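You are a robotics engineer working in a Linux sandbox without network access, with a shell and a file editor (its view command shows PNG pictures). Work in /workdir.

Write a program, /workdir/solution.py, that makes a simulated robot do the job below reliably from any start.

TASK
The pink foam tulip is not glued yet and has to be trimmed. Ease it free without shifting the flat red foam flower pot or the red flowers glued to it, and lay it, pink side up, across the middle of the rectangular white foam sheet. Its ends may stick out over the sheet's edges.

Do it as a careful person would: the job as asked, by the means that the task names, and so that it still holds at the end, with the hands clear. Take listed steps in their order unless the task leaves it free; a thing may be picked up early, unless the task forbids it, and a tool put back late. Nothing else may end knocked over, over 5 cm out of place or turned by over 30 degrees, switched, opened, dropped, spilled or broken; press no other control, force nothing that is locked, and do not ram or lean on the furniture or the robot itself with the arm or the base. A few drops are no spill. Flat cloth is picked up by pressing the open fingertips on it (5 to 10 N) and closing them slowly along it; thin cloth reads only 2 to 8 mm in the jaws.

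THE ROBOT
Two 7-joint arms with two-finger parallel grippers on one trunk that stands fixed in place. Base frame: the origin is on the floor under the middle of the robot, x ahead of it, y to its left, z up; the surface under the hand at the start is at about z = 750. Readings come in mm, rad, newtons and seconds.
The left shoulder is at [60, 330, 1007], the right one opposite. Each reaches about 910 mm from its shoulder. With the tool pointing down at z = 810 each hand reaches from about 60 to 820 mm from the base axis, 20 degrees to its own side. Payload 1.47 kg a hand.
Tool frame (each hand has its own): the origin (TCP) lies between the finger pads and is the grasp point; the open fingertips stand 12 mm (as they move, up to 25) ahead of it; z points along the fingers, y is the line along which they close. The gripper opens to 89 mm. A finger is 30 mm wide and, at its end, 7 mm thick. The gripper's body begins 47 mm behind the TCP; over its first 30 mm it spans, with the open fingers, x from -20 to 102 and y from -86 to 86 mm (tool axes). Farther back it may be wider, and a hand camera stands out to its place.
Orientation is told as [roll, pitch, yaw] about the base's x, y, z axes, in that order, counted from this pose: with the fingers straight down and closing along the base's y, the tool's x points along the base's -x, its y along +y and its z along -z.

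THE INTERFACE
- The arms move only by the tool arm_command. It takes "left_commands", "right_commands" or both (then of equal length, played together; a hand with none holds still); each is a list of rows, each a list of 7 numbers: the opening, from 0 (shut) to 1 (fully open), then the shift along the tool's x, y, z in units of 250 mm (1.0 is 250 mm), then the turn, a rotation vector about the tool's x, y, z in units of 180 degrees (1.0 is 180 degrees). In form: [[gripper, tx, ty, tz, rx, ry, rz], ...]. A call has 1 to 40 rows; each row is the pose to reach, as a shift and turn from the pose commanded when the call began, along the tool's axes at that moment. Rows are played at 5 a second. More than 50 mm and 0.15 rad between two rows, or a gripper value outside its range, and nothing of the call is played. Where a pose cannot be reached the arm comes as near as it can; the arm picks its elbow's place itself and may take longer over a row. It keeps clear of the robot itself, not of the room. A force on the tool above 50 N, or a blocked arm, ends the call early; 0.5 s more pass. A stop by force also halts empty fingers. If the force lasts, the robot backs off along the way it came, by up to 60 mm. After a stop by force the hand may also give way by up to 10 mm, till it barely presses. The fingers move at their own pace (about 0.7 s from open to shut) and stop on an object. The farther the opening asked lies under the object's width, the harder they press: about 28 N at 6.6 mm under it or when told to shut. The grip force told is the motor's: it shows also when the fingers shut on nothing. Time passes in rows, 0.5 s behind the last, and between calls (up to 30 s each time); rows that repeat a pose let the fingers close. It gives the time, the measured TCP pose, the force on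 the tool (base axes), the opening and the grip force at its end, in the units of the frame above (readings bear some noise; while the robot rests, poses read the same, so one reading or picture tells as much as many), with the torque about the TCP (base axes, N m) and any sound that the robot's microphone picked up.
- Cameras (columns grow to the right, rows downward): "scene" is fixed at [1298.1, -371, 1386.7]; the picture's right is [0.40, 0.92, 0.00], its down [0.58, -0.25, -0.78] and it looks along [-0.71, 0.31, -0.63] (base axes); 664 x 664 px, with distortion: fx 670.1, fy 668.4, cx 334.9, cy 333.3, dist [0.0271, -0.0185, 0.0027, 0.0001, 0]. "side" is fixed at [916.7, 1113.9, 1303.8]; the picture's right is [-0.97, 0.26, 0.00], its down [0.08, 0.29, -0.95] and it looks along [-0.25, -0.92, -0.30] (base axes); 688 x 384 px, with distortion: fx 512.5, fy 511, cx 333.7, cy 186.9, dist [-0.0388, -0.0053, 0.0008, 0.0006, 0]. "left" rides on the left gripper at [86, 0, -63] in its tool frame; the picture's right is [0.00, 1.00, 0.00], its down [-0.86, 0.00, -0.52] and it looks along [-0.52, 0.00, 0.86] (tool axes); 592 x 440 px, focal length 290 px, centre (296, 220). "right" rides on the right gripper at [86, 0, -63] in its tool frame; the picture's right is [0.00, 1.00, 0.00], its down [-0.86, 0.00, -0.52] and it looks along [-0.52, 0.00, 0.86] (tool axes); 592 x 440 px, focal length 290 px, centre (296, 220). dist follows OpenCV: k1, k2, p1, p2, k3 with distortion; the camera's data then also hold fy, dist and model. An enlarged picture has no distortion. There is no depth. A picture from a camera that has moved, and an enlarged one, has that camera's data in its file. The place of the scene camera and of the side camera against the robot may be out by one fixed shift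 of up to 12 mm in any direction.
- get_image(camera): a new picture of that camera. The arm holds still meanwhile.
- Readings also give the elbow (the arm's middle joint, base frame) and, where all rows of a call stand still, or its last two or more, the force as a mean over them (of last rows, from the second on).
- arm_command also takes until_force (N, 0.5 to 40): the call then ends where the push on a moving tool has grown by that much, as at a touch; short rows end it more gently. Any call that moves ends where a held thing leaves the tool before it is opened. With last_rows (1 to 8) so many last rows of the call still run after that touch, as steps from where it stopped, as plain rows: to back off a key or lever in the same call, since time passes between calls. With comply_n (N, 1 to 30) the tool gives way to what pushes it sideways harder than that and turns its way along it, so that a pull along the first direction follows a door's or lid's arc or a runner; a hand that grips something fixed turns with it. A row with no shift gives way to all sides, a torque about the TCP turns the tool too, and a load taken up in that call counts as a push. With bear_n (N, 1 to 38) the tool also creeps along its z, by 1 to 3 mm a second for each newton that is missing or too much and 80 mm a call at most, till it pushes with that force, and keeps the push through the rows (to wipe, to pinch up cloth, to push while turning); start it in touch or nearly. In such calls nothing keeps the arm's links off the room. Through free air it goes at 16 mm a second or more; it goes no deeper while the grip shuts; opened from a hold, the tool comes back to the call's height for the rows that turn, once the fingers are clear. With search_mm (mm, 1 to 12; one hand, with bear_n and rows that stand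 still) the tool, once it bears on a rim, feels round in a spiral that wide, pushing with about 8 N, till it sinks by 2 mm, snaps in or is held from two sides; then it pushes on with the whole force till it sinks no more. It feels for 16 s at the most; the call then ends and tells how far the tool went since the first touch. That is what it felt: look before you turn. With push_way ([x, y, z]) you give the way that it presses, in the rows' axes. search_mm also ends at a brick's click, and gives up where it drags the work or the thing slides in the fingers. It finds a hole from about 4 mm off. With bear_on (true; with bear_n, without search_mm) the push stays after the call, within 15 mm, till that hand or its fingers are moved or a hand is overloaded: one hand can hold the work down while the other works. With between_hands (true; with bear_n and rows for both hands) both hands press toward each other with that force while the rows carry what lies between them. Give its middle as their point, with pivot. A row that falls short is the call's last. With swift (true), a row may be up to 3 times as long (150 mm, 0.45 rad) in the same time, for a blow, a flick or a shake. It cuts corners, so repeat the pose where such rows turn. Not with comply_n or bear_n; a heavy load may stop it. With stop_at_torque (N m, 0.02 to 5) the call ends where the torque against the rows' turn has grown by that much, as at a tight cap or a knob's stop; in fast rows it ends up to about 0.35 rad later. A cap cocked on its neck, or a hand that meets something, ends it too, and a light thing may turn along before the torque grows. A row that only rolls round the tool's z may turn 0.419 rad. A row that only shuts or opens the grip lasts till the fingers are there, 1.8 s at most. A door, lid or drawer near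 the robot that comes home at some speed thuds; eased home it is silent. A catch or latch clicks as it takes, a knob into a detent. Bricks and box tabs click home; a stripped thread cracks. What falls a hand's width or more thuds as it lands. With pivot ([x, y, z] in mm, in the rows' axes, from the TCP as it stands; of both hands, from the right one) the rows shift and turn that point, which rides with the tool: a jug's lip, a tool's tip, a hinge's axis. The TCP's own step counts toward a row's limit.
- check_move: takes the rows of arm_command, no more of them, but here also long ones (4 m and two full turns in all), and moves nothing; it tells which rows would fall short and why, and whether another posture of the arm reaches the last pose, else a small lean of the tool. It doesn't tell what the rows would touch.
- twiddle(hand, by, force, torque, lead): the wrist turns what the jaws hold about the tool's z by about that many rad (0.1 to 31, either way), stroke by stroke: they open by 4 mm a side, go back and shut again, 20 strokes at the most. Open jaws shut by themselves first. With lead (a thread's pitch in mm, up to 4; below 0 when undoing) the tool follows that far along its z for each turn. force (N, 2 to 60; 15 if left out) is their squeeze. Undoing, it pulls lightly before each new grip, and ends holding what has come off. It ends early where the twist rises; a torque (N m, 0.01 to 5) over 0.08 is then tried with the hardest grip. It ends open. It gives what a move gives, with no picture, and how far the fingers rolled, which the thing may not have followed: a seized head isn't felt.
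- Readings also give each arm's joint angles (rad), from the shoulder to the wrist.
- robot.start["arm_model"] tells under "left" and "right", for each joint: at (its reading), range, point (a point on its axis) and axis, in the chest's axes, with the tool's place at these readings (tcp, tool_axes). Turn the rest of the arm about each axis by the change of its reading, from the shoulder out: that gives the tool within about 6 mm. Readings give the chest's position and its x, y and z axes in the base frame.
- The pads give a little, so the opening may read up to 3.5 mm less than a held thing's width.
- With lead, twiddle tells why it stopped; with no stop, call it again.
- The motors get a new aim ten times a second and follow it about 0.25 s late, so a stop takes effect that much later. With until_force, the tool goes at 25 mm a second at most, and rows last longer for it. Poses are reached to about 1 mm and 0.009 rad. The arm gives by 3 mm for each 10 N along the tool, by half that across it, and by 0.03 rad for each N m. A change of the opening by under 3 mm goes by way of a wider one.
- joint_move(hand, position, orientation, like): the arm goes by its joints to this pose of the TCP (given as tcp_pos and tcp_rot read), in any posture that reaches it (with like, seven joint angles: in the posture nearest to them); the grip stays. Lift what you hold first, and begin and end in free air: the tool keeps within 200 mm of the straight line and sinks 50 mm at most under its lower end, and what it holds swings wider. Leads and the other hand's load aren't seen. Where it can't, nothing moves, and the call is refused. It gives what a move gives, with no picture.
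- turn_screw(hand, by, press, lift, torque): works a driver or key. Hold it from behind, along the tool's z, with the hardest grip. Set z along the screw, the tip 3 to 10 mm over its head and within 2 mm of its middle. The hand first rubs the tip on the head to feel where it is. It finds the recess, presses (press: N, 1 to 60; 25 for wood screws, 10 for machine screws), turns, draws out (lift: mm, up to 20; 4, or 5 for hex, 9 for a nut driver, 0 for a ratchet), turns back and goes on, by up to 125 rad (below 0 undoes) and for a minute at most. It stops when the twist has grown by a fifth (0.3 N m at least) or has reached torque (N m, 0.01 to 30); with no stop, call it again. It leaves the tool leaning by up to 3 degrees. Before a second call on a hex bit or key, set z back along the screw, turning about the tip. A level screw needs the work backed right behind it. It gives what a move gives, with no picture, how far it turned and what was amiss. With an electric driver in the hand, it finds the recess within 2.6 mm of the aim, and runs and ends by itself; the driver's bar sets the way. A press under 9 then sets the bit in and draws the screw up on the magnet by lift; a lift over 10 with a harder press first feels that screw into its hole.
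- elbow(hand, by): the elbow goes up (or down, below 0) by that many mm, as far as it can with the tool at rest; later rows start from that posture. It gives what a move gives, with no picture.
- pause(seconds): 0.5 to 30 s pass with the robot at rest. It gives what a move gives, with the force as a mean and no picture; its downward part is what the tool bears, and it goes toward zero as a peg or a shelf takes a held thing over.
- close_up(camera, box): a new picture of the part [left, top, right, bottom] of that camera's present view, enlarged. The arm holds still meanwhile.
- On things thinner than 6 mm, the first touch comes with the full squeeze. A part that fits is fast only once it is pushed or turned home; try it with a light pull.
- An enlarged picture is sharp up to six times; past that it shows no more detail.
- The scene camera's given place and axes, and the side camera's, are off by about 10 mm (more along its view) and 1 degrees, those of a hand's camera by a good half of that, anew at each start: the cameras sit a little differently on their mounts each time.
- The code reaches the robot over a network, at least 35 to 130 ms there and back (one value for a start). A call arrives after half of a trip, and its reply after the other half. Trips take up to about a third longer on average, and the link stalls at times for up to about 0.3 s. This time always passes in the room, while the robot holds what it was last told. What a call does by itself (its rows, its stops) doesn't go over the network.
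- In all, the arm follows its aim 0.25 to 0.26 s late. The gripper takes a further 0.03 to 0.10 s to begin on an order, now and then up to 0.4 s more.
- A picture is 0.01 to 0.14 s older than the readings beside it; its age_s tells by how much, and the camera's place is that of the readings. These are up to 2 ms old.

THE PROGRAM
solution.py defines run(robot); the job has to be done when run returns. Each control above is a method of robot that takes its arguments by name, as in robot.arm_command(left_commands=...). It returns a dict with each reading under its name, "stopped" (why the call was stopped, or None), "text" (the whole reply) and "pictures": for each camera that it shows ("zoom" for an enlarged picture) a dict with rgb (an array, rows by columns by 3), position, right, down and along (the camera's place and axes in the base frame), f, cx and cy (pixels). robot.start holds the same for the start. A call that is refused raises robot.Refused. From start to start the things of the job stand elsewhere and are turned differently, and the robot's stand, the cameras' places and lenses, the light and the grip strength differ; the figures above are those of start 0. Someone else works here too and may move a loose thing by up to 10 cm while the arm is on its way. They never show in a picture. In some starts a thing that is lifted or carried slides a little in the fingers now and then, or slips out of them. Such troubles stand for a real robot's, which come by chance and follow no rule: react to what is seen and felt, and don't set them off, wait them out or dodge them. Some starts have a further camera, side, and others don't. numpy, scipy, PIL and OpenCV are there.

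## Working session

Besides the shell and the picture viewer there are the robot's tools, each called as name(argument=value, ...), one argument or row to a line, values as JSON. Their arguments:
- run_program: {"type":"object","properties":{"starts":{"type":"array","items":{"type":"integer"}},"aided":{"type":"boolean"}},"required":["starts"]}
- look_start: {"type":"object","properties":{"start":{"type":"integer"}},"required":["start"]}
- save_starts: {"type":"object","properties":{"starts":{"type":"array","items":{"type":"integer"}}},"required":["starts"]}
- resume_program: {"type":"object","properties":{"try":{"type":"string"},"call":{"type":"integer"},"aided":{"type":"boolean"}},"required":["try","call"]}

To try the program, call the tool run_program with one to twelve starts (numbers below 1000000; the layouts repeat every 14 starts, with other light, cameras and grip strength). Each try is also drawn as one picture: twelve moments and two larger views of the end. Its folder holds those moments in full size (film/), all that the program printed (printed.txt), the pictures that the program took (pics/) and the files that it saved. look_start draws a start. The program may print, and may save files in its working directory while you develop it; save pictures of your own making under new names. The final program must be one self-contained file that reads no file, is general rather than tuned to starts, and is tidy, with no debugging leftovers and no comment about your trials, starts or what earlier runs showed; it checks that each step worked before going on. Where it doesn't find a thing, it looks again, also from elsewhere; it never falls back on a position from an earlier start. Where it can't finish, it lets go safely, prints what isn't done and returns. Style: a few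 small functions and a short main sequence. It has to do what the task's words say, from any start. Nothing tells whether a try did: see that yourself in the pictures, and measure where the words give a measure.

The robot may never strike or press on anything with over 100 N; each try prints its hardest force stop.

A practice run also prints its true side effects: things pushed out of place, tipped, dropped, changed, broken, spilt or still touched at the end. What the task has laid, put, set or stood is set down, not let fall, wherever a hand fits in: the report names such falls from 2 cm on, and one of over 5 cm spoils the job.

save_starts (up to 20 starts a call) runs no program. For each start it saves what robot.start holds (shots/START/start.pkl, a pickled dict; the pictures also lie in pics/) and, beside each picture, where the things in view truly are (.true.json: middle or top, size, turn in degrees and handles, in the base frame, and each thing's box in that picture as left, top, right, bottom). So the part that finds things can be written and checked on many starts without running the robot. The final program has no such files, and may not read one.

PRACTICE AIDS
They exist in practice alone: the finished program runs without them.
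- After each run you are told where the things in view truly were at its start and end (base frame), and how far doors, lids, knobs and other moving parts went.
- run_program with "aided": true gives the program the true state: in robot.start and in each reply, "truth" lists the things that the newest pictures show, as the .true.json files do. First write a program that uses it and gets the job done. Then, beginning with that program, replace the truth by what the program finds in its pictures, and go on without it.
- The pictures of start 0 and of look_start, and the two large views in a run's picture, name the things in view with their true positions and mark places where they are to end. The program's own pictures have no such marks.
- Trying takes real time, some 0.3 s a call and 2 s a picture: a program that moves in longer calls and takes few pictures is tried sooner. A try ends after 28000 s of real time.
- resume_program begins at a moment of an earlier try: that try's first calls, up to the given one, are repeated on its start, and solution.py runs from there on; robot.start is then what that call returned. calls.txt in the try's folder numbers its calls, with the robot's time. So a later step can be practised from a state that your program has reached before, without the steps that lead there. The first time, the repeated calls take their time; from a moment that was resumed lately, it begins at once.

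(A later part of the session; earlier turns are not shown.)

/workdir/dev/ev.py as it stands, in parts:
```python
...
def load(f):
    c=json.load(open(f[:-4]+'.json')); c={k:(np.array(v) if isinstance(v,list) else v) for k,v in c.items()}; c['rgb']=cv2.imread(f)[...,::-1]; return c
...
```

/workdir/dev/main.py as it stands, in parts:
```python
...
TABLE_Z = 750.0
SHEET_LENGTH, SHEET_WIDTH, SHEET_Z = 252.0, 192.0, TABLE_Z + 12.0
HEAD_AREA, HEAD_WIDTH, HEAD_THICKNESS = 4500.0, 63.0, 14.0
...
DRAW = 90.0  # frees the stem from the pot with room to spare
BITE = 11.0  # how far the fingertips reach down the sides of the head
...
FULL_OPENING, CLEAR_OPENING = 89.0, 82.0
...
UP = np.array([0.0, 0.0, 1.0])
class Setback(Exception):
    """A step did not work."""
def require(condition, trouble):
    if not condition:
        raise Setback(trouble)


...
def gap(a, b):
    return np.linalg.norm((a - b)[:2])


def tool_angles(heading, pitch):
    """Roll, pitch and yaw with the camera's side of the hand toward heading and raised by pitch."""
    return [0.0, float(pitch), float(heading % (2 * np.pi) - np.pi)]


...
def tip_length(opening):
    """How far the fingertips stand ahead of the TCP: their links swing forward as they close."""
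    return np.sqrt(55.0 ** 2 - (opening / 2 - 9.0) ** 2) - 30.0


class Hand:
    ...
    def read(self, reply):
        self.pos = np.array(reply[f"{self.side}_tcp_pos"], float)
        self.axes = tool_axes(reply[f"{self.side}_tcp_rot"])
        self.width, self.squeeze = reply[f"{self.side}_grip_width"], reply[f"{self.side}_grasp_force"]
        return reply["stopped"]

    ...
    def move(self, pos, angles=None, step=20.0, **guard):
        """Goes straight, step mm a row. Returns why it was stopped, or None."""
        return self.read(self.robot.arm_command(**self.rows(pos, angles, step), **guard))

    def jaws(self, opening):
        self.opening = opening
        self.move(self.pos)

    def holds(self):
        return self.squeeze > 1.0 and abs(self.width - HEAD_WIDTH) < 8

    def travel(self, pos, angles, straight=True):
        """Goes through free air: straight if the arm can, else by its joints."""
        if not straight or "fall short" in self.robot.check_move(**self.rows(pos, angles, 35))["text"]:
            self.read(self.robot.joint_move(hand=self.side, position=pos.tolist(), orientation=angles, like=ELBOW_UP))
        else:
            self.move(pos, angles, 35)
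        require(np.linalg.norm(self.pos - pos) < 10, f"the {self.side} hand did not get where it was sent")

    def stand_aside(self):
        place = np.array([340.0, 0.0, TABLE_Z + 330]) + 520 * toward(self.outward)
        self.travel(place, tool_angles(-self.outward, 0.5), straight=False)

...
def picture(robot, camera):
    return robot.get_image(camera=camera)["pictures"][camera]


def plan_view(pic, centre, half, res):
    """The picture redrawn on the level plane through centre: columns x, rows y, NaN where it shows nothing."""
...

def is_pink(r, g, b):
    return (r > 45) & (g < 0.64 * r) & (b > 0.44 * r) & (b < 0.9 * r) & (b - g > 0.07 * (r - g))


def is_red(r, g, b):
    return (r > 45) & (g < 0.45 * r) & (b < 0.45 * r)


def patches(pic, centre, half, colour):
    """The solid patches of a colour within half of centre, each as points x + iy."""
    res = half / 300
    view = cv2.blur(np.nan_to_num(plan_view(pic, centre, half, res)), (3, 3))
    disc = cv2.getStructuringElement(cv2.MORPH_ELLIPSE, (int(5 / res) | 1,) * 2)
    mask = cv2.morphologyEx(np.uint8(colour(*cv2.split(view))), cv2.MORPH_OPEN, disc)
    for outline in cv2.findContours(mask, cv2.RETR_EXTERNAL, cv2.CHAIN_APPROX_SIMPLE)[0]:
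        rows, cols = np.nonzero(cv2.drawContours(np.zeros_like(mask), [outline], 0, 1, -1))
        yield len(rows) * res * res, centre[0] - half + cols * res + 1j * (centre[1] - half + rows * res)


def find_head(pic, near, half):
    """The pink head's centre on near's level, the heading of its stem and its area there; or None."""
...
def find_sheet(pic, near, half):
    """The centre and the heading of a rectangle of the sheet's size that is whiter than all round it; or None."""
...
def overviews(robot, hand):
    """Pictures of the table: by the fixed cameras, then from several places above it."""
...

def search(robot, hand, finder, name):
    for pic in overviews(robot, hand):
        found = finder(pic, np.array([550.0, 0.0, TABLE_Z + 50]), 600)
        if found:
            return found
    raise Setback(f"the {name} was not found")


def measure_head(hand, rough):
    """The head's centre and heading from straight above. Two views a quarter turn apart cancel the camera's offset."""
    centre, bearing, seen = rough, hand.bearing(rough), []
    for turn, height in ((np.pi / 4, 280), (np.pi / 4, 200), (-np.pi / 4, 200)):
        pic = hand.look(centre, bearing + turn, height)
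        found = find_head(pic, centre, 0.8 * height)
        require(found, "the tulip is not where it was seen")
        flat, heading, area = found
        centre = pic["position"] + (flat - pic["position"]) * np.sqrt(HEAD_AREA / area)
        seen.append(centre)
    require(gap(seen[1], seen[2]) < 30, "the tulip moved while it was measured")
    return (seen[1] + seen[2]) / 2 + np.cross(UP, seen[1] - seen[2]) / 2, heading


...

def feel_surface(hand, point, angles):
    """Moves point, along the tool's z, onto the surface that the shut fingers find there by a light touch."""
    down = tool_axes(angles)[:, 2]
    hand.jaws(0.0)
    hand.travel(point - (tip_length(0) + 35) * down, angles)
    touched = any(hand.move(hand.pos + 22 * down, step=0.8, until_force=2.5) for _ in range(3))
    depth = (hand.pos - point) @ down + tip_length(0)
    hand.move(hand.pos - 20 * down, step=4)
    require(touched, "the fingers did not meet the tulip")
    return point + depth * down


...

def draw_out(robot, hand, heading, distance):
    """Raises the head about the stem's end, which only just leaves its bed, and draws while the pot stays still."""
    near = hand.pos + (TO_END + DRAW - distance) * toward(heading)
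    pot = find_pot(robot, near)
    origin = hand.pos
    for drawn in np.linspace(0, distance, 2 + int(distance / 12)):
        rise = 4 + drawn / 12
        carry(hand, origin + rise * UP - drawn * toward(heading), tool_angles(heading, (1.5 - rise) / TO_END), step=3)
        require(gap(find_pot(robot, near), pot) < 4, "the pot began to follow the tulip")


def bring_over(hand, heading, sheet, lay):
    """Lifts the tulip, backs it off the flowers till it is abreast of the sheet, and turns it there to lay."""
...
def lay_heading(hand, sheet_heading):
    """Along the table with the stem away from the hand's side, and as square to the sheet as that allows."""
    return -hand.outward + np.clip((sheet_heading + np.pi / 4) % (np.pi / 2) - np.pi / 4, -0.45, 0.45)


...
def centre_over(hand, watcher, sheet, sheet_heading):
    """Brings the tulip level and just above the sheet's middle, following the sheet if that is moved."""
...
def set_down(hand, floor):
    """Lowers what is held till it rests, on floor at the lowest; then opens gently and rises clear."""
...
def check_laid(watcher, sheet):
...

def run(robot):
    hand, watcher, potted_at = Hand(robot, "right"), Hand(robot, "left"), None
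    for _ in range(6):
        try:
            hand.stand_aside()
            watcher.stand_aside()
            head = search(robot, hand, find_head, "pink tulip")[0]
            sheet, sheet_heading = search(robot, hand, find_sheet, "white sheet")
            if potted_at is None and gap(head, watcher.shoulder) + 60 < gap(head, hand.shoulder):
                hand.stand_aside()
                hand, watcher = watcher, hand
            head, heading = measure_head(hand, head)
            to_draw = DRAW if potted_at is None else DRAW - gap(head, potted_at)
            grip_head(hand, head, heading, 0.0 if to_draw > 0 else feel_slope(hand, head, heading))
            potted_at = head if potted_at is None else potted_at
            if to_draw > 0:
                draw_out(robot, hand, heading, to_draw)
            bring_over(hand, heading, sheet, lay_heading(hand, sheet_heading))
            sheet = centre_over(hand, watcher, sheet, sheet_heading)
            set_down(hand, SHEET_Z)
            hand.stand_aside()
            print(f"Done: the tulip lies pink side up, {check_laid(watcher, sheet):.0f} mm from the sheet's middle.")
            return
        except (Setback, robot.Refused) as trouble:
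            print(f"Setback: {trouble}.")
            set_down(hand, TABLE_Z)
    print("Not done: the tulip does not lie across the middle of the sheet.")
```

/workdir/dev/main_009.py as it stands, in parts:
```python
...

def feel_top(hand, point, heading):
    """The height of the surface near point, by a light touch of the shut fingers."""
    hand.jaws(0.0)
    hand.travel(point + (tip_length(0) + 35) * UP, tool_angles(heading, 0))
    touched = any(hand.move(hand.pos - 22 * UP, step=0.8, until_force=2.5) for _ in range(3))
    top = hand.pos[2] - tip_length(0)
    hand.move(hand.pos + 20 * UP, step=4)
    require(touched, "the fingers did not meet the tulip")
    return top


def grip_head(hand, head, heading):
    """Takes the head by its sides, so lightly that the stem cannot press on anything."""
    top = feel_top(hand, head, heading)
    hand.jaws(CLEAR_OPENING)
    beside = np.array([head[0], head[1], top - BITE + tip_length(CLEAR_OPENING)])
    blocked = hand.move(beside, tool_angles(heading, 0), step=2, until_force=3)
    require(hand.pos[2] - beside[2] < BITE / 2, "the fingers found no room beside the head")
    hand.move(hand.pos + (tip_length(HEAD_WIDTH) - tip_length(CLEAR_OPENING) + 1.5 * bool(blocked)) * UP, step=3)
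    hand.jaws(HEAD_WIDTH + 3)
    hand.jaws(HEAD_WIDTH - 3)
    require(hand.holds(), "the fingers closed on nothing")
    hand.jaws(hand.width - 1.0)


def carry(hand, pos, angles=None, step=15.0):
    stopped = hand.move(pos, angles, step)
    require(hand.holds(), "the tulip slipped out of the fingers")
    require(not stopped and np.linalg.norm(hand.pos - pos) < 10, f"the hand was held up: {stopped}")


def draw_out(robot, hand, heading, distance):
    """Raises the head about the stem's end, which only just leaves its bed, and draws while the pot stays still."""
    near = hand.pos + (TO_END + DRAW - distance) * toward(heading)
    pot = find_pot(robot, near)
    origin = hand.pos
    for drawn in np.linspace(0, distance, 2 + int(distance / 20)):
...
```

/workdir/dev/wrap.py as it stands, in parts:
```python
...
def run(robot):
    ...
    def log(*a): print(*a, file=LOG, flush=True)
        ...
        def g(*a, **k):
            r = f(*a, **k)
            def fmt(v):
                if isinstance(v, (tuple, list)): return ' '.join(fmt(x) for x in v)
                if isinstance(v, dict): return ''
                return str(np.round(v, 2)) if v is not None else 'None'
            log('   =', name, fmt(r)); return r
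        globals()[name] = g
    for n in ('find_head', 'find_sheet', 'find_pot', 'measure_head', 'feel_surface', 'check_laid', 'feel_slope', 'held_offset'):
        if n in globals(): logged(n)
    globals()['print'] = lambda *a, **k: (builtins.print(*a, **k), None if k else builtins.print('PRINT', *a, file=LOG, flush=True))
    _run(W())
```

View /tmp/m.png

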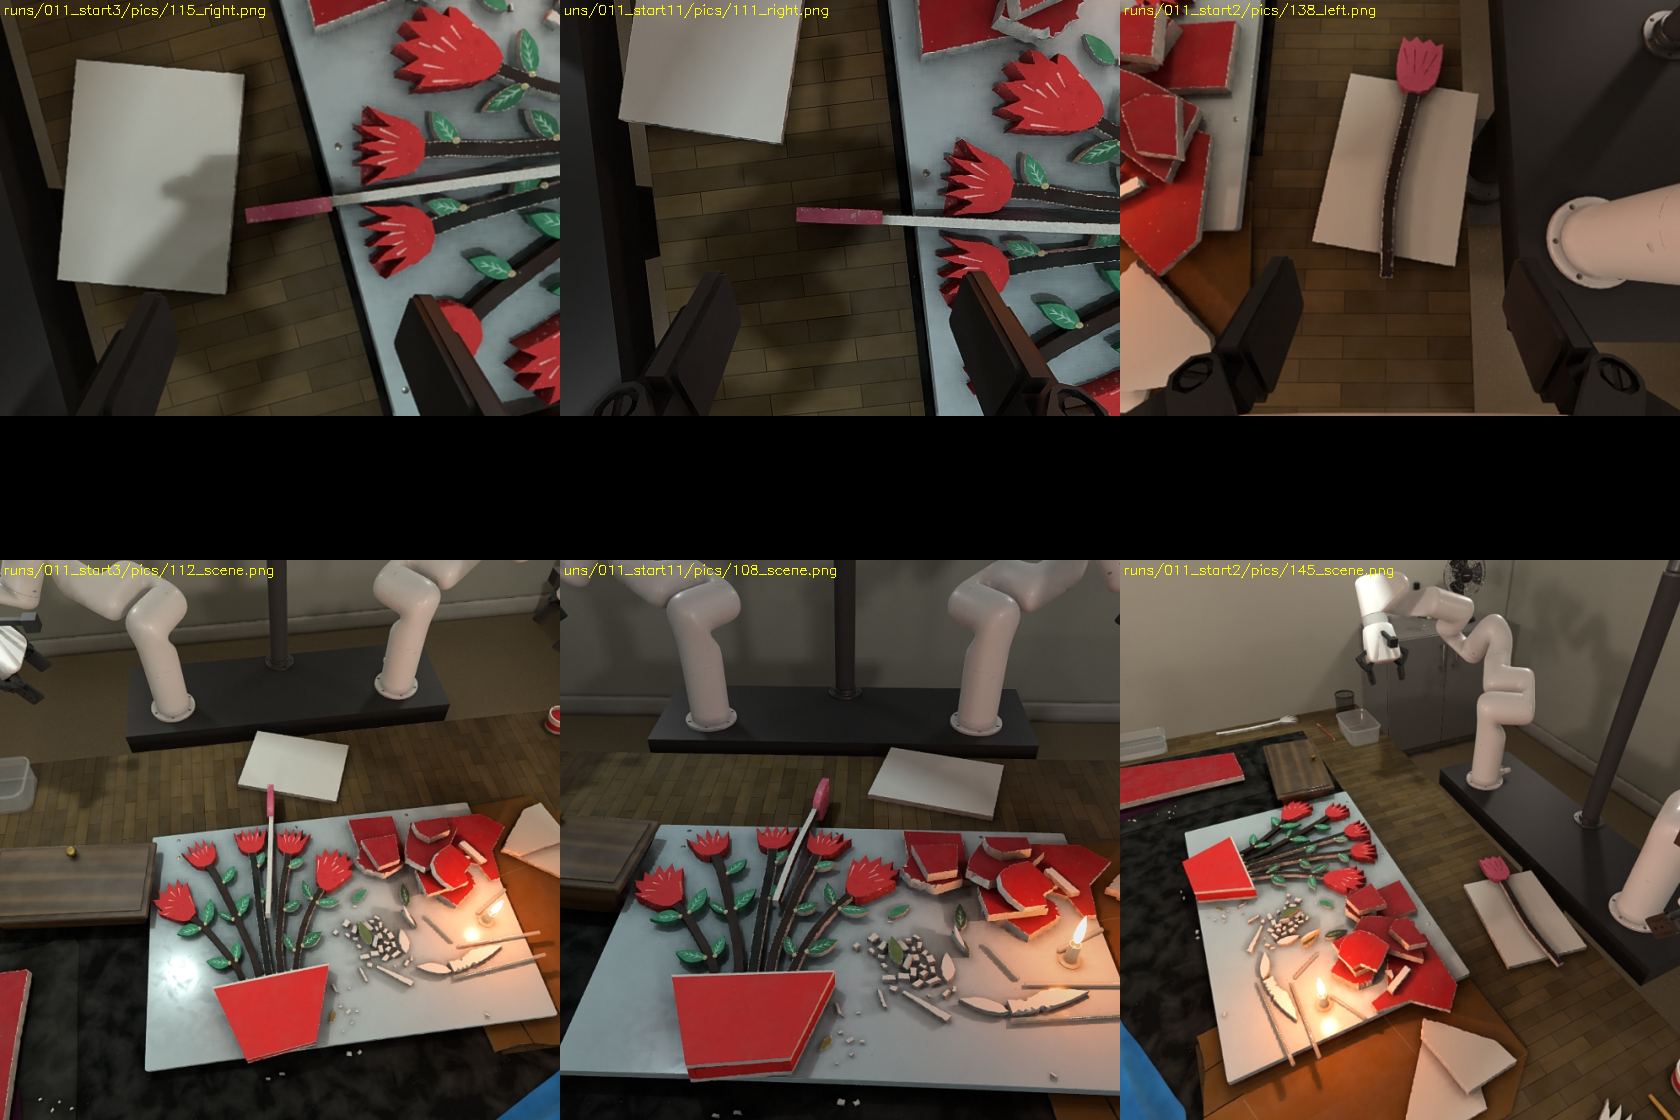

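save_starts(
  starts=[21,22,23,24,25,26,27,28,29,30,31,32,33,34,35,36,37,38,39,40],
)

```text
shots/21: start.pkl, pics/000_scene.true.json, pics/000_right.true.json, pics/000_left.true.json, pics/000_side.true.json
shots/22: start.pkl, pics/000_scene.true.json, pics/000_right.true.json, pics/000_left.true.json, pics/000_side.true.json
shots/23: start.pkl, pics/000_scene.true.json, pics/000_right.true.json, pics/000_left.true.json, pics/000_side.true.json
shots/24: start.pkl, pics/000_scene.true.json, pics/000_right.true.json, pics/000_left.true.json, pics/000_side.true.json
shots/25: start.pkl, pics/000_scene.true.json, pics/000_right.true.json, pics/000_left.true.json, pics/000_side.true.json
shots/26: start.pkl, pics/000_scene.true.json, pics/000_right.true.json, pics/000_left.true.json, pics/000_side.true.json
shots/27: start.pkl, pics/000_scene.true.json, pics/000_right.true.json, pics/000_left.true.json, pics/000_side.true.json
shots/28: start.pkl, pics/000_scene.true.json, pics/000_right.true.json, pics/000_left.true.json, pics/000_side.true.json
shots/29: start.pkl, pics/000_scene.true.json, pics/000_right.true.json, pics/000_left.true.json, pics/000_side.true.json
shots/30: start.pkl, pics/000_scene.true.json, pics/000_right.true.json, pics/000_left.true.json, pics/000_side.true.json
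shots/31: start.pkl, pics/000_scene.true.json, pics/000_right.true.json, pics/000_left.true.json, pics/000_side.true.json
shots/32: start.pkl, pics/000_scene.true.json, pics/000_right.true.json, pics/000_left.true.json, pics/000_side.true.json
shots/33: start.pkl, pics/000_scene.true.json, pics/000_right.true.json, pics/000_left.true.json, pics/000_side.true.json
shots/34: start.pkl, pics/000_scene.true.json, pics/000_right.true.json, pics/000_left.true.json, pics/000_side.true.json
shots/35: start.pkl, pics/000_scene.true.json, pics/000_right.true.json, pics/000_left.true.json, pics/000_side.true.json
shots/36: start.pkl, pics/000_scene.true.json, pics/000_right.true.json, pics/000_left.true.json, pics/000_side.true.json
shots/37: start.pkl, pics/000_scene.true.json, pics/000_right.true.json, pics/000_left.true.json, pics/000_side.true.json
shots/38: start.pkl, pics/000_scene.true.json, pics/000_right.true.json, pics/000_left.true.json, pics/000_side.true.json
shots/39: start.pkl, pics/000_scene.true.json, pics/000_right.true.json, pics/000_left.true.json, pics/000_side.true.json
shots/40: start.pkl, pics/000_scene.true.json, pics/000_right.true.json, pics/000_left.true.json, pics/000_side.true.json
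```

save_starts(
  starts=[41,42,43,44,45,46,47,48,49,50,51,52,53,54,55,56,57,58,59,60],
)

```text
shots/41: start.pkl, pics/000_scene.true.json, pics/000_right.true.json, pics/000_left.true.json, pics/000_side.true.json
shots/42: start.pkl, pics/000_scene.true.json, pics/000_right.true.json, pics/000_left.true.json, pics/000_side.true.json
shots/43: start.pkl, pics/000_scene.true.json, pics/000_right.true.json, pics/000_left.true.json, pics/000_side.true.json
shots/44: start.pkl, pics/000_scene.true.json, pics/000_right.true.json, pics/000_left.true.json, pics/000_side.true.json
shots/45: start.pkl, pics/000_scene.true.json, pics/000_right.true.json, pics/000_left.true.json, pics/000_side.true.json
shots/46: start.pkl, pics/000_scene.true.json, pics/000_right.true.json, pics/000_left.true.json, pics/000_side.true.json
shots/47: start.pkl, pics/000_scene.true.json, pics/000_right.true.json, pics/000_left.true.json, pics/000_side.true.json
shots/48: start.pkl, pics/000_scene.true.json, pics/000_right.true.json, pics/000_left.true.json, pics/000_side.true.json
shots/49: start.pkl, pics/000_scene.true.json, pics/000_right.true.json, pics/000_left.true.json, pics/000_side.true.json
shots/50: start.pkl, pics/000_scene.true.json, pics/000_right.true.json, pics/000_left.true.json, pics/000_side.true.json
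shots/51: start.pkl, pics/000_scene.true.json, pics/000_right.true.json, pics/000_left.true.json, pics/000_side.true.json
shots/52: start.pkl, pics/000_scene.true.json, pics/000_right.true.json, pics/000_left.true.json, pics/000_side.true.json
shots/53: start.pkl, pics/000_scene.true.json, pics/000_right.true.json, pics/000_left.true.json, pics/000_side.true.json
shots/54: start.pkl, pics/000_scene.true.json, pics/000_right.true.json, pics/000_left.true.json, pics/000_side.true.json
shots/55: start.pkl, pics/000_scene.true.json, pics/000_right.true.json, pics/000_left.true.json, pics/000_side.true.json
shots/56: start.pkl, pics/000_scene.true.json, pics/000_right.true.json, pics/000_left.true.json, pics/000_side.true.json
shots/57: start.pkl, pics/000_scene.true.json, pics/000_right.true.json, pics/000_left.true.json, pics/000_side.true.json
shots/58: start.pkl, pics/000_scene.true.json, pics/000_right.true.json, pics/000_left.true.json, pics/000_side.true.json
shots/59: start.pkl, pics/000_scene.true.json, pics/000_right.true.json, pics/000_left.true.json, pics/000_side.true.json
shots/60: start.pkl, pics/000_scene.true.json, pics/000_right.true.json, pics/000_left.true.json, pics/000_side.true.json
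```

save_starts(
  starts=[61,62,63,64,65,66,67,68,69,70,71,72,73,74,75,76,77,78,79,80],
)

```text
shots/61: start.pkl, pics/000_scene.true.json, pics/000_right.true.json, pics/000_left.true.json, pics/000_side.true.json
shots/62: start.pkl, pics/000_scene.true.json, pics/000_right.true.json, pics/000_left.true.json, pics/000_side.true.json
shots/63: start.pkl, pics/000_scene.true.json, pics/000_right.true.json, pics/000_left.true.json, pics/000_side.true.json
shots/64: start.pkl, pics/000_scene.true.json, pics/000_right.true.json, pics/000_left.true.json, pics/000_side.true.json
shots/65: start.pkl, pics/000_scene.true.json, pics/000_right.true.json, pics/000_left.true.json, pics/000_side.true.json
shots/66: start.pkl, pics/000_scene.true.json, pics/000_right.true.json, pics/000_left.true.json, pics/000_side.true.json
shots/67: start.pkl, pics/000_scene.true.json, pics/000_right.true.json, pics/000_left.true.json, pics/000_side.true.json
shots/68: start.pkl, pics/000_scene.true.json, pics/000_right.true.json, pics/000_left.true.json, pics/000_side.true.json
shots/69: start.pkl, pics/000_scene.true.json, pics/000_right.true.json, pics/000_left.true.json, pics/000_side.true.json
shots/70: start.pkl, pics/000_scene.true.json, pics/000_right.true.json, pics/000_left.true.json, pics/000_side.true.json
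shots/71: start.pkl, pics/000_scene.true.json, pics/000_right.true.json, pics/000_left.true.json, pics/000_side.true.json
shots/72: start.pkl, pics/000_scene.true.json, pics/000_right.true.json, pics/000_left.true.json, pics/000_side.true.json
shots/73: start.pkl, pics/000_scene.true.json, pics/000_right.true.json, pics/000_left.true.json, pics/000_side.true.json
shots/74: start.pkl, pics/000_scene.true.json, pics/000_right.true.json, pics/000_left.true.json, pics/000_side.true.json
shots/75: start.pkl, pics/000_scene.true.json, pics/000_right.true.json, pics/000_left.true.json, pics/000_side.true.json
shots/76: start.pkl, pics/000_scene.true.json, pics/000_right.true.json, pics/000_left.true.json, pics/000_side.true.json
shots/77: start.pkl, pics/000_scene.true.json, pics/000_right.true.json, pics/000_left.true.json, pics/000_side.true.json
shots/78: start.pkl, pics/000_scene.true.json, pics/000_right.true.json, pics/000_left.true.json, pics/000_side.true.json
shots/79: start.pkl, pics/000_scene.true.json, pics/000_right.true.json, pics/000_left.true.json, pics/000_side.true.json
shots/80: start.pkl, pics/000_scene.true.json, pics/000_right.true.json, pics/000_left.true.json, pics/000_side.true.json
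```

```bash
cd /workdir && cat dev/ev2.py; ls shots/0/pics; python3 -c "
import json;d=json.load(open('shots/0/pics/000_right.true.json'));print(str(d)[:700])"; cat runs/011_start2/pics/138_left.json
```

```text
import sys,pickle,json,glob,os; sys.path.insert(0,'dev')
from main import *
from ev import load,truth
for s in sorted(map(int,os.listdir('shots'))):
    d=pickle.load(open(f'shots/{s}/start.pkl','rb')); T=truth(s); o=str(s)
    for c in ('scene','side'):
        if c not in d['pictures']: continue
        r=find_head(d['pictures'][c],np.array([550.,0,800]),600)
        o+=' | '+(f"{np.round(r[0][:2]-T['foam tulip']['centre'][:2]+[130,-5]).astype(int)} {r[2]:.0f}" if r else 'None')
    a=max(p[0] for p in patches(d['pictures']['scene'],np.array(T['foam tulip']['centre'])+[173,-25,17],220,is_red))
    print(o,'pot',int(a),end=' ;; ')
000_left.json
000_left.png
000_left.true.json
000_right.json
000_right.png
000_right.true.json
000_scene.json
000_scene.png
000_scene.true.json
000_side.json
000_side.png
000_side.true.json
{'time_s': 0.0, 'things': [{'name': 'foam tulip', 'centre': [771.0, -45.0, 807.0], 'size': [78.0, 347.0, 14.0], 'yaw': 90.0, 'tilt': 0, 'foot_top_z': [800.0, 814.0], 'box': [371, 276, 454, 394]}, {'name': 'small foam sheet', 'centre': [407.0, -2.0, 757.0], 'size': [192.0, 252.0, 12.0], 'yaw': -79.0, 'tilt': 0, 'foot_top_z': [750.0, 764.0], 'box': [403, 5, 592, 231]}, {'name': 'foam flower pot', 'centre': [961.0, -83.0, 801.0], 'size': [217.0, 143.0, 39.0], 'yaw': 90.0, 'tilt': 0, 'foot_top_z': [782.0, 821.0], 'box': [318, 377, 427, 431]}, {'name': 'foam offcut', 'centre': [628.0, 183.0, 789.0], 'size': [142.0, 103.0, 15.0], 'yaw': 3.0, 'tilt': 0, 'foot_top_z': [782.0, 797.0], 'box': [521, 24
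{"position": [329.3, 346.1, 1122.6], "right": [-1.0, -0.0039, 0.0009], "down": [-0.0039, 0.9841, -0.1774], "along": [-0.0002, -0.1774, -0.9841], "f": 290.4, "cx": 296.0, "cy": 220.0, "age_s": 0.035}
```

```bash
cd /workdir && cat > dev/data.py <<'EOF'
import sys,pickle,json,glob,os,re; sys.path.insert(0,'dev')
import numpy as np, cv2
def load(f):
    d=json.load(open(f[:-4]+'.json')); d={k:(np.array(v) if isinstance(v,list) else v) for k,v in d.items()}
    d['rgb']=cv2.imread(f)[:,:,::-1].copy(); return d
def truth(s):
    T={}
    for f in glob.glob(f'shots/{s}/pics/*.true.json'):
        for t in json.load(open(f))['things']: T.setdefault(t['name'],t)
    return T
def shots():
    for s in sorted(map(int,os.listdir('shots'))):
        d=pickle.load(open(f'shots/{s}/start.pkl','rb')); T=truth(s)
        for c,p in d['pictures'].items(): yield s,c,p,T
def checks():
    """last left picture of each run: tulip on the sheet"""
    for d in sorted(glob.glob('runs/00[89]_*')+glob.glob('runs/011_start[015]')+glob.glob('runs/01[2-9]_*')):
        if not os.path.exists(d+'/log.txt'): continue
        L=open(d+'/log.txt').read()
        if 'Done' not in L: continue
        h=np.array(re.findall(r'find_head \[(.*?)\]',L)[-1].split(),float)
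        yield d[5:],load(sorted(glob.glob(d+'/pics/*_left.png'))[-1]),h
    yield '011_2',load('runs/011_start2/pics/138_left.png'),np.array([303.,79,776])
EOF
cat > dev/col.py <<'EOF'
from data import *
from main import *
import matplotlib; matplotlib.use('Agg')
EOF
python3 -c "import matplotlib" ; cat > dev/col.py <<'EOF'
from data import *
from main import *
def med(p,c,r=9):
    v=plan_view(p,np.array(c,float),r,1.5).reshape(-1,3); return np.median(v,0)
def white(p):
    v=p['rgb'].reshape(-1,3).astype(float); v=v[v.max(1)<250]; m=v.min(1); return np.median(v[m>np.percentile(m,80)],0)
R=[]
for s,c,p,T in shots():
    t=np.array(T['foam tulip']['centre'])
    a=med(p,t+[-128,4,7]); b=med(p,t+[190,-38,14]); b2=med(p,t+[-135,-175,-7]); w=white(p)
    R.append((f'{s}{c}',c,a,b,b2,w))
for n,p,h in checks(): R.append((n,'chk',med(p,h),np.full(3,np.nan),np.full(3,np.nan),white(p)))
pickle.dump(R,open('/tmp/col.pkl','wb'))
img=np.full((700,1400,3),255,np.uint8)
for k in range(2):
    for t in np.arange(0,1.01,.1):
        cv2.line(img,(k*700+int(t*700),0),(k*700+int(t*700),700),(220,220,220)); cv2.line(img,(k*700,700-int(t*700)),(k*700+700,700-int(t*700)),(220,220,220))
    cv2.line(img,(k*700,700),(k*700+700,0),(150,150,150))
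    for n,c,a,b,b2,w in R:
        for v,col in ((a,(0,150,0) if c=='chk' else (255,0,255) if c in('left','right') else (255,100,0)),(b,(0,0,255)),(b2,(0,140,255))):
            if np.isnan(v).any() or v[0]<40: continue
            if k: v=v/w
            cv2.circle(img,(k*700+int(700*v[1]/v[0]),700-int(700*v[2]/v[0])),3,col,-1)
cv2.imwrite('/tmp/c.png',img)
for n,c,a,b,b2,w in R:
    if c=='chk': print(n,a,w,np.round(a/w/(a/w)[0],2))
EOF
python3 dev/col.py
```

```text
008_start12 [128.90625  56.11328  73.84375] [132. 134. 130.] [1.   0.43 0.58]
008_start13 [178.53516  77.1875   97.15625] [182. 169. 153.] [1.   0.47 0.65]
008_start8 [146.99023  63.0625   82.15625] [151. 154. 152.] [1.   0.42 0.56]
009_start1 [137.76172  65.12891  88.46289] [149. 156. 158.] [1.   0.45 0.61]
009_start10 [141.48047  57.03125  70.     ] [168. 148. 132.] [1.   0.46 0.63]
009_start14 [169.07031   71.618164  84.78125 ] [190. 191. 176.] [1.   0.42 0.54]
009_start16 [148.44922   61.228516  78.31543 ] [162. 150. 139.] [1.   0.45 0.61]
009_start19 [116.484375  47.53125   59.1875  ] [140. 126. 111.] [1.   0.45 0.64]
009_start20 [133.6875   57.98535  73.55859] [146. 151. 148.] [1.   0.42 0.54]
009_start3 [149.80078  67.90234  86.22656] [140. 142. 135.] [1.   0.45 0.6 ]
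009_start4 [110.78906   47.376953  61.164062] [127. 124. 116.] [1.   0.44 0.6 ]
009_start6 [149.59375  66.6582   77.96875] [157. 164. 148.] [1.   0.43 0.55]
009_start7 [135.5127    59.651367  77.24219 ] [155. 158. 155.] [1.   0.43 0.57]
009_start9 [100.296875  47.66211   67.4375  ] [124. 132. 136.] [1.   0.45 0.61]
011_start0 [213.65625  106.697266 138.68262 ] [171. 186. 182.] [1.   0.46 0.61]
011_start1 [174.91504   88.791016 122.80078 ] [138. 144. 145.] [1.   0.49 0.67]
011_start5 [185.78125  89.99805 117.38867] [150. 138. 124.] [1.   0.53 0.76]
011_2 [142.31445   52.890625  62.4375  ] [150. 128. 108.] [1.   0.44 0.61]Traceback (most recent call last):
  File "<string>", line 1, in <module>
    import matplotlib
ModuleNotFoundError: No module named 'matplotlib'
```

View /tmp/c.png

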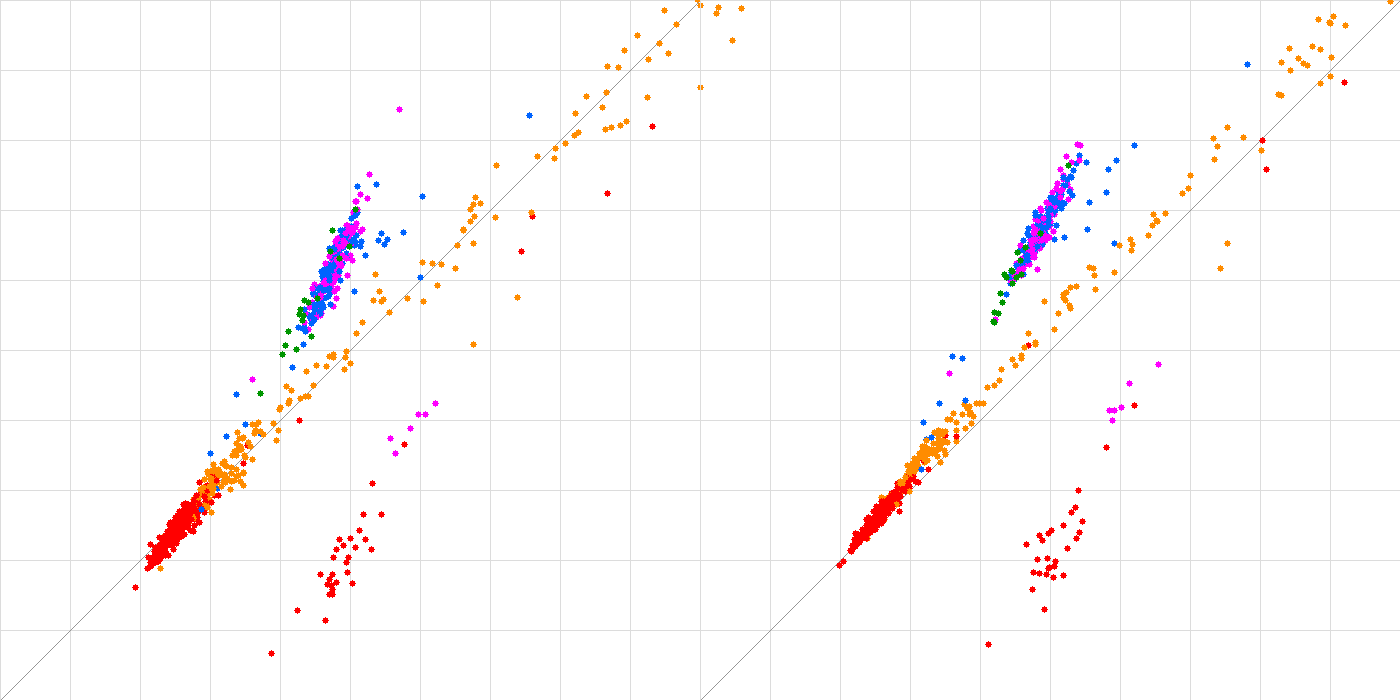

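```bash
cd /workdir && python3 - <<'EOF'
s=open('dev/main.py').read()
def rep(a,b):
    global s
    assert s.count(a)==1,a
    s=s.replace(a,b)
rep("(r > 45) & (g < 0.64 * r) & (b > 0.44 * r) & (b < 0.9 * r) & (b - g > 0.07 * (r - g))","(r > 0.3) & (g < 0.7 * r) & (b > 0.46 * r) & (b < r) & (b - g > 0.07 * r)")
rep("(r > 45) & (g < 0.45 * r) & (b < 0.45 * r)","(r > 0.3) & (g < 0.42 * r) & (b < 0.45 * r)")
rep('''    """The solid patches of a colour within half of centre, each as points x + iy."""
    res = half / 300
    view = cv2.blur(np.nan_to_num(plan_view(pic, centre, half, res)), (3, 3))
''','''    """The solid patches of a colour within half of centre, each as its area and its points x + iy."""
    res = half / 300
    view = cv2.blur(np.nan_to_num(plan_view(pic, centre, half, res)), (3, 3)) / white_of(pic)
''')
rep('''def is_pink''','''def white_of(pic):
    """The colour that white has in this picture: that of its palest parts."""
    pixels = pic["rgb"][pic["rgb"].max(axis=2) < 250]
    paleness = pixels.min(axis=1)
    return np.median(pixels[paleness >= np.percentile(paleness, 80)], axis=0)


def is_pink''')
open('dev/main.py','w').write(s)
EOF
cat > dev/ev3.py <<'EOF'
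from data import *
from main import *
import collections
E=collections.defaultdict(list); bad=[]
for s,c,p,T in shots():
    t=np.array(T['foam tulip']['centre']); h=t+[-128,4,7]
    r=find_head(p,np.array([550.,0,814]),600)
    vis=not np.isnan(plan_view(p,h,40,20)).any()
    if r is None: bad.append(f'{s}{c}:none'+('' if vis else '(out)'))
    else:
        e=gap(r[0],h); E[c].append((e,r[2]))
        if e>45: bad.append(f'{s}{c}:err{e:.0f}')
    if c=='scene':
        a,pts=max(patches(p,t+[173,-25,17],220,is_red),key=lambda q:q[0]); E['pot'].append((abs(pts.mean()-(t[0]+190+1j*(t[1]-38))),a))
        if len(sys.argv)>1:
            r=find_sheet(p,np.array([550.,0,814]),600)
            if r is None: bad.append(f'{s}sheet:none')
            else:
                e=gap(r[0],np.array(T['small foam sheet']['centre'])); E['sheet'].append((e,0))
                if e>45: bad.append(f'{s}sheet:{e:.0f}')
for k,v in E.items(): print(k,len(v),np.round(np.percentile(v,[0,5,50,95,100],axis=0).T).tolist())
print(bad)
for n,p,h in checks():
    r=find_head(p,h,300); print(n, None if r is None else (np.round(r[0]-h,1)[:2].tolist(),round(r[1],2),int(r[2])),end='; ')
EOF
time python3 dev/ev3.py s
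```

```text
scene 80 [[3.0, 6.0, 17.0, 38.0, 45.0], [4540.0, 4898.0, 5226.0, 6144.0, 6756.0]]
pot 80 [[2.0, 6.0, 15.0, 34.0, 50.0], [18473.0, 19279.0, 20252.0, 21306.0, 22069.0]]
sheet 79 [[0.0, 5.0, 22.0, 46.0, 74.0], [0.0, 0.0, 0.0, 0.0, 0.0]]
right 74 [[0.0, 3.0, 10.0, 607.0, 632.0], [3308.0, 3705.0, 5402.0, 5875.0, 6072.0]]
side 77 [[1.0, 5.0, 15.0, 38.0, 68.0], [4928.0, 5350.0, 6328.0, 8660.0, 8800.0]]
left 68 [[1.0, 2.0, 11.0, 25.0, 37.0], [2080.0, 2464.0, 4950.0, 5731.0, 6032.0]]
['0left:none', '3left:none', '5right:err632', '6right:none', '6side:err68', '8left:none', '13right:err620', '16side:err51', '23sheet:47', '26left:none', '27right:err616', '28right:none', '30sheet:74', '30right:none(out)', '40sheet:none', '40left:none', '41right:err604', '41side:none', '44right:none(out)', '44left:none(out)', '48left:none', '51side:none', '61sheet:46', '64right:none', '64left:none', '66sheet:52', '68right:none', '68left:none', '69right:err613', '71sheet:46', '71side:err54', '73side:none', '74left:none', '76sheet:46', '76left:none', '77sheet:50', '78left:none']
008_start12 ([-0.1, 0.2], np.float64(1.77), 4773); 008_start13 ([0.1, 0.2], np.float64(1.45), 5363); 008_start8 ([0.1, -0.0], np.float64(1.47), 4669); 009_start1 ([0.5, 0.5], np.float64(1.2), 4949); 009_start10 ([0.1, 0.3], np.float64(1.44), 4513); 009_start14 ([0.0, 0.1], np.float64(1.76), 4258); 009_start16 ([0.1, 0.1], np.float64(1.37), 4749); 009_start19 ([0.1, 0.7], np.float64(1.6), 5178); 009_start20 ([0.0, -0.5], np.float64(2.03), 4358); 009_start3 ([0.1, -0.1], np.float64(1.25), 4867); 009_start4 ([0.0, 0.2], np.float64(1.49), 4950); 009_start6 ([0.0, 0.2], np.float64(2.03), 4913); 009_start7 ([0.1, -0.2], np.float64(1.17), 4800); 009_start9 ([-0.5, 0.7], np.float64(1.55), 4800); 011_start0 ([-0.0, -0.4], np.float64(1.81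), 4766); 011_start1 ([0.2, 0.4], np.float64(1.2), 5106); 011_start5 ([0.1, -0.2], np.float64(1.58), 5237); 011_2 ([1.0, -1.3], np.float64(1.43), 4768); 
real	0m57.018s
user	0m51.215s
sys	0m7.747s
```

```bash
cd /workdir && cat > dev/ev4.py <<'EOF'
# replay measure_head on logged pictures
from data import *
import main
from main import *
for d in sorted(glob.glob('runs/00[89]_*')+glob.glob('runs/01[1-9]_*')):
    if not os.path.exists(d+'/log.txt'): continue
    L=open(d+'/log.txt').read().splitlines()
    M=[(np.array(re.search(r'\[(.*?)\]',l).group(1).split(),float),re.search(r'\|lip (\S+) (\S+) (\S+) y(\S+) t(\S+)',L[k-2])) for k,l in enumerate(L) if '= measure_head' in l]
    P=[load(f) for f in sorted(glob.glob(d+'/pics/*_right.png'))[1:]]
    P=[p for p in P if p['along'][2]<-0.99]
    o=d[5:]
    for i,(m,t) in enumerate(M[:4]):
        if not t: continue
        t=np.array(t.groups(),float); it=iter(P[3*i:3*i+3])
        class H:
            def bearing(s,p): return 0
            def look(s,*a): return next(it)
        try: h,a=measure_head(H(),np.array([m[0],m[1],800.]))
        except Exception as e: o+=f' | {e}'; continue
        ya=np.radians(t[3]-90); e=(h[0]-t[0]+1j*(h[1]-t[1]))*np.exp(-1j*ya)+128-4j
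        o+=f' | {e.real:.1f},{e.imag:.1f} z{h[2]-t[2]-7:+.1f}@{t[2]:.0f}t{t[4]:.0f} a{np.degrees((a-ya+np.pi)%(2*np.pi)-np.pi):.1f}'
    print(o)
EOF
sleep 5; python3 dev/ev4.py
```

```text
008_start12 | 0.5,-0.6 z+13.8@807t0 a-6.1
008_start13 | -0.4,-0.3 z-2.1@807t0 a-6.4
008_start8 | -0.1,0.1 z-0.0@807t0 a-6.9
009_start1 | 1.2,-0.1 z-4.9@807t0 a-6.6
009_start10 | 0.7,0.2 z+2.8@807t0 a-6.6
009_start11 | 0.6,-0.3 z-0.7@807t0 a-6.7 | -0.3,-2.0 z-0.3@769t0 a-6.2 | -0.5,-1.1 z-0.5@769t0 a-5.9 | -0.6,-0.9 z-0.3@769t0 a-6.2
009_start14 | -0.6,0.5 z+3.4@807t0 a-6.5
009_start16 | 0.3,0.5 z+4.5@807t0 a-6.6
009_start19 | -0.2,-1.3 z+2.6@807t0 a-6.0 | -0.3,0.2 z-7.4@770t4 a-6.6
009_start20 | 0.6,-0.3 z-5.8@807t0 a-7.4
009_start3 | 0.8,0.2 z+4.4@807t0 a-6.8
009_start4 | 0.4,0.2 z+0.7@807t0 a-7.3
009_start6 | -0.0,0.4 z+4.2@807t0 a-6.3 | -0.5,1.3 z+4.2@807t0 a-6.9
009_start7 | 0.5,0.3 z-4.5@807t0 a-6.2
009_start9 | 0.7,0.3 z+3.9@807t0 a-5.6
011_start0 | 0.0,1.0 z-6.7@807t0 a-7.0 | 1.7,0.2 z-21.6@796t6 a-7.2
011_start1 | 1.2,0.0 z-4.6@807t0 a-6.2 | 1.8,-1.1 z-23.7@789t7 a-6.9
011_start11 | 0.9,-0.5 z-0.5@807t0 a-6.7
011_start2 | 0.5,-0.9 z+11.4@807t0 a-6.5 | 0.6,-1.4 z+11.0@807t0 a-7.3 | -0.7,-1.3 z+12.0@769t0 a-7.1 | -0.8,0.6 z+11.5@769t0 a-7.2
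011_start3 | 0.7,-0.2 z+4.4@807t0 a-6.9
011_start5 | 0.5,-0.6 z+3.1@807t0 a-6.5 | 1.0,-0.9 z+2.8@807t0 a-6.5 | 3.1,-2.3 z-25.0@791t12 a-6.6
```

```bash
cd /workdir && python3 - <<'EOF'
s=open('dev/main.py').read()
def rep(a,b):
    global s
    assert s.count(a)==1,a
    s=s.replace(a,b)
a=s.index('def search'); b=s.index('def measure_head')
s=s[:a]+'''def search(robot, hand, finder, name):
    """The centre and heading of what finder sees in an overview and then again from nearby."""
    for pic in overviews(robot, hand):
        rough = finder(pic, np.array([550.0, 0.0, TABLE_Z + 50]), 600)
        found = rough and finder(hand.look(rough[0], hand.bearing(rough[0]), 380, 130), rough[0], 330)
        if found:
            return found[:2]
    raise Setback(f"the {name} was not found")


'''+s[b:]
a=s.index('def feel_surface'); b=s.index('def draw_out')
s=s[:a]+'''def feel_top(hand, point, heading):
    """The height of the surface near point, by a light touch of the shut fingers."""
    hand.jaws(0.0)
    hand.travel(point + (tip_length(0) + 35) * UP, tool_angles(heading, 0))
    touched = any(hand.move(hand.pos - 22 * UP, step=0.8, until_force=2.5) for _ in range(3))
    top = hand.pos[2] - tip_length(0)
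    hand.move(hand.pos + 20 * UP, step=4)
    require(touched, "the fingers did not meet the tulip")
    return top


def grip_head(hand, top, heading):
    """Takes the head by its sides, so lightly that the stem cannot press on anything."""
    hand.jaws(CLEAR_OPENING)
    hand.travel(top + 60 * UP, tool_angles(heading, 0))
    found = find_head(picture(hand.robot, hand.side), top, 100)
    require(found and gap(found[0], top) < 25, "the tulip is not under the hand")
    beside = top + (tip_length(CLEAR_OPENING) - BITE) * UP
    blocked = hand.move(beside, tool_angles(heading, 0), step=2, until_force=3)
    require(hand.pos[2] - beside[2] < BITE / 2, "the fingers found no room beside the head")
    hand.move(hand.pos + (tip_length(HEAD_WIDTH) - tip_length(CLEAR_OPENING) + 1.5 * bool(blocked)) * UP, step=3)
    hand.jaws(HEAD_WIDTH + 3)
    hand.jaws(HEAD_WIDTH - 3)
    require(hand.holds(), "the fingers closed on nothing")
    hand.jaws(hand.width - 1.0)


def carry(hand, pos, angles, step=18.0):
    stopped = hand.move(pos, angles, step)
    if stopped and "held thing" in stopped and hand.holds():  # it only slid a little
        stopped = hand.move(pos, angles, step)
    require(hand.holds(), "the tulip slipped out of the fingers")
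    require(not stopped and np.linalg.norm(hand.pos - pos) < 10, "the hand was held up on its way")


'''+s[b:]
a=s.index('def run')
s=s[:a]+'''def run(robot):
    hand, watcher = Hand(robot, "right"), Hand(robot, "left")
    potted_at, sight_error = None, 0.0
    for _ in range(6):
        try:
            hand.stand_aside()
            watcher.stand_aside()
            sheet, sheet_heading = search(robot, hand, find_sheet, "white sheet")
            head, _ = search(robot, hand, find_head, "pink tulip")
            if potted_at is None and gap(head, watcher.shoulder) + 60 < gap(head, hand.shoulder):
                hand.stand_aside()
                hand, watcher = watcher, hand
            head, heading = measure_head(hand, head)
            if potted_at is None:  # only on the red flowers does the head lie firmly enough to be touched
                sight_error = feel_top(hand, head, heading) - head[2]
            grip_head(hand, head + sight_error * UP, heading)
            potted_at = head if potted_at is None else potted_at
            if gap(head, potted_at) < DRAW:
                draw_out(robot, hand, heading, DRAW - gap(head, potted_at))
            bring_over(hand, heading, sheet, lay_heading(hand, sheet_heading))
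            sheet = centre_over(hand, watcher, sheet, sheet_heading)
            set_down(hand, SHEET_Z)
            hand.stand_aside()
            print(f"Done: the tulip lies pink side up, {check_laid(watcher, sheet):.0f} mm from the sheet's middle.")
            return
        except (Setback, robot.Refused) as trouble:
            print(f"Setback: {trouble}.")
            set_down(hand, TABLE_Z)
    print("Not done: the tulip does not lie across the middle of the sheet.")
'''
open('dev/main.py','w').write(s)
w=open('dev/wrap.py').read()
w=w.replace("'feel_surface'","'feel_top'")
open('dev/wrap.py','w').write(w)
EOF
cat > dev/drop.py <<'EOF'

# ---- practice-only: exercise the recovery by letting go on the way ----
_carry = carry
DROPPED = []
def carry(hand, pos, angles=None, step=18.0):
    if not DROPPED and hand.pos[0] - pos[0] > 150:
        DROPPED.append(1)
        back = [15, 45, 30, 175, 150, 200][int(hand.robot.start['left_tcp_pos'][0] * 10) % 6]
        _carry(hand, hand.pos - [back, 0, 0], angles)
        print('test drop after', back)
        hand.jaws(75)
        raise Setback('test drop')
    _carry(hand, pos, angles, step)
    if len(DROPPED) == 1 and step == 6:
        DROPPED.append(1)
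        raise Setback('test regrip on the sheet')
EOF
cat dev/main.py dev/drop.py dev/wrap.py > solution.py; python3 -m py_compile solution.py
```

```text
(no output)
```

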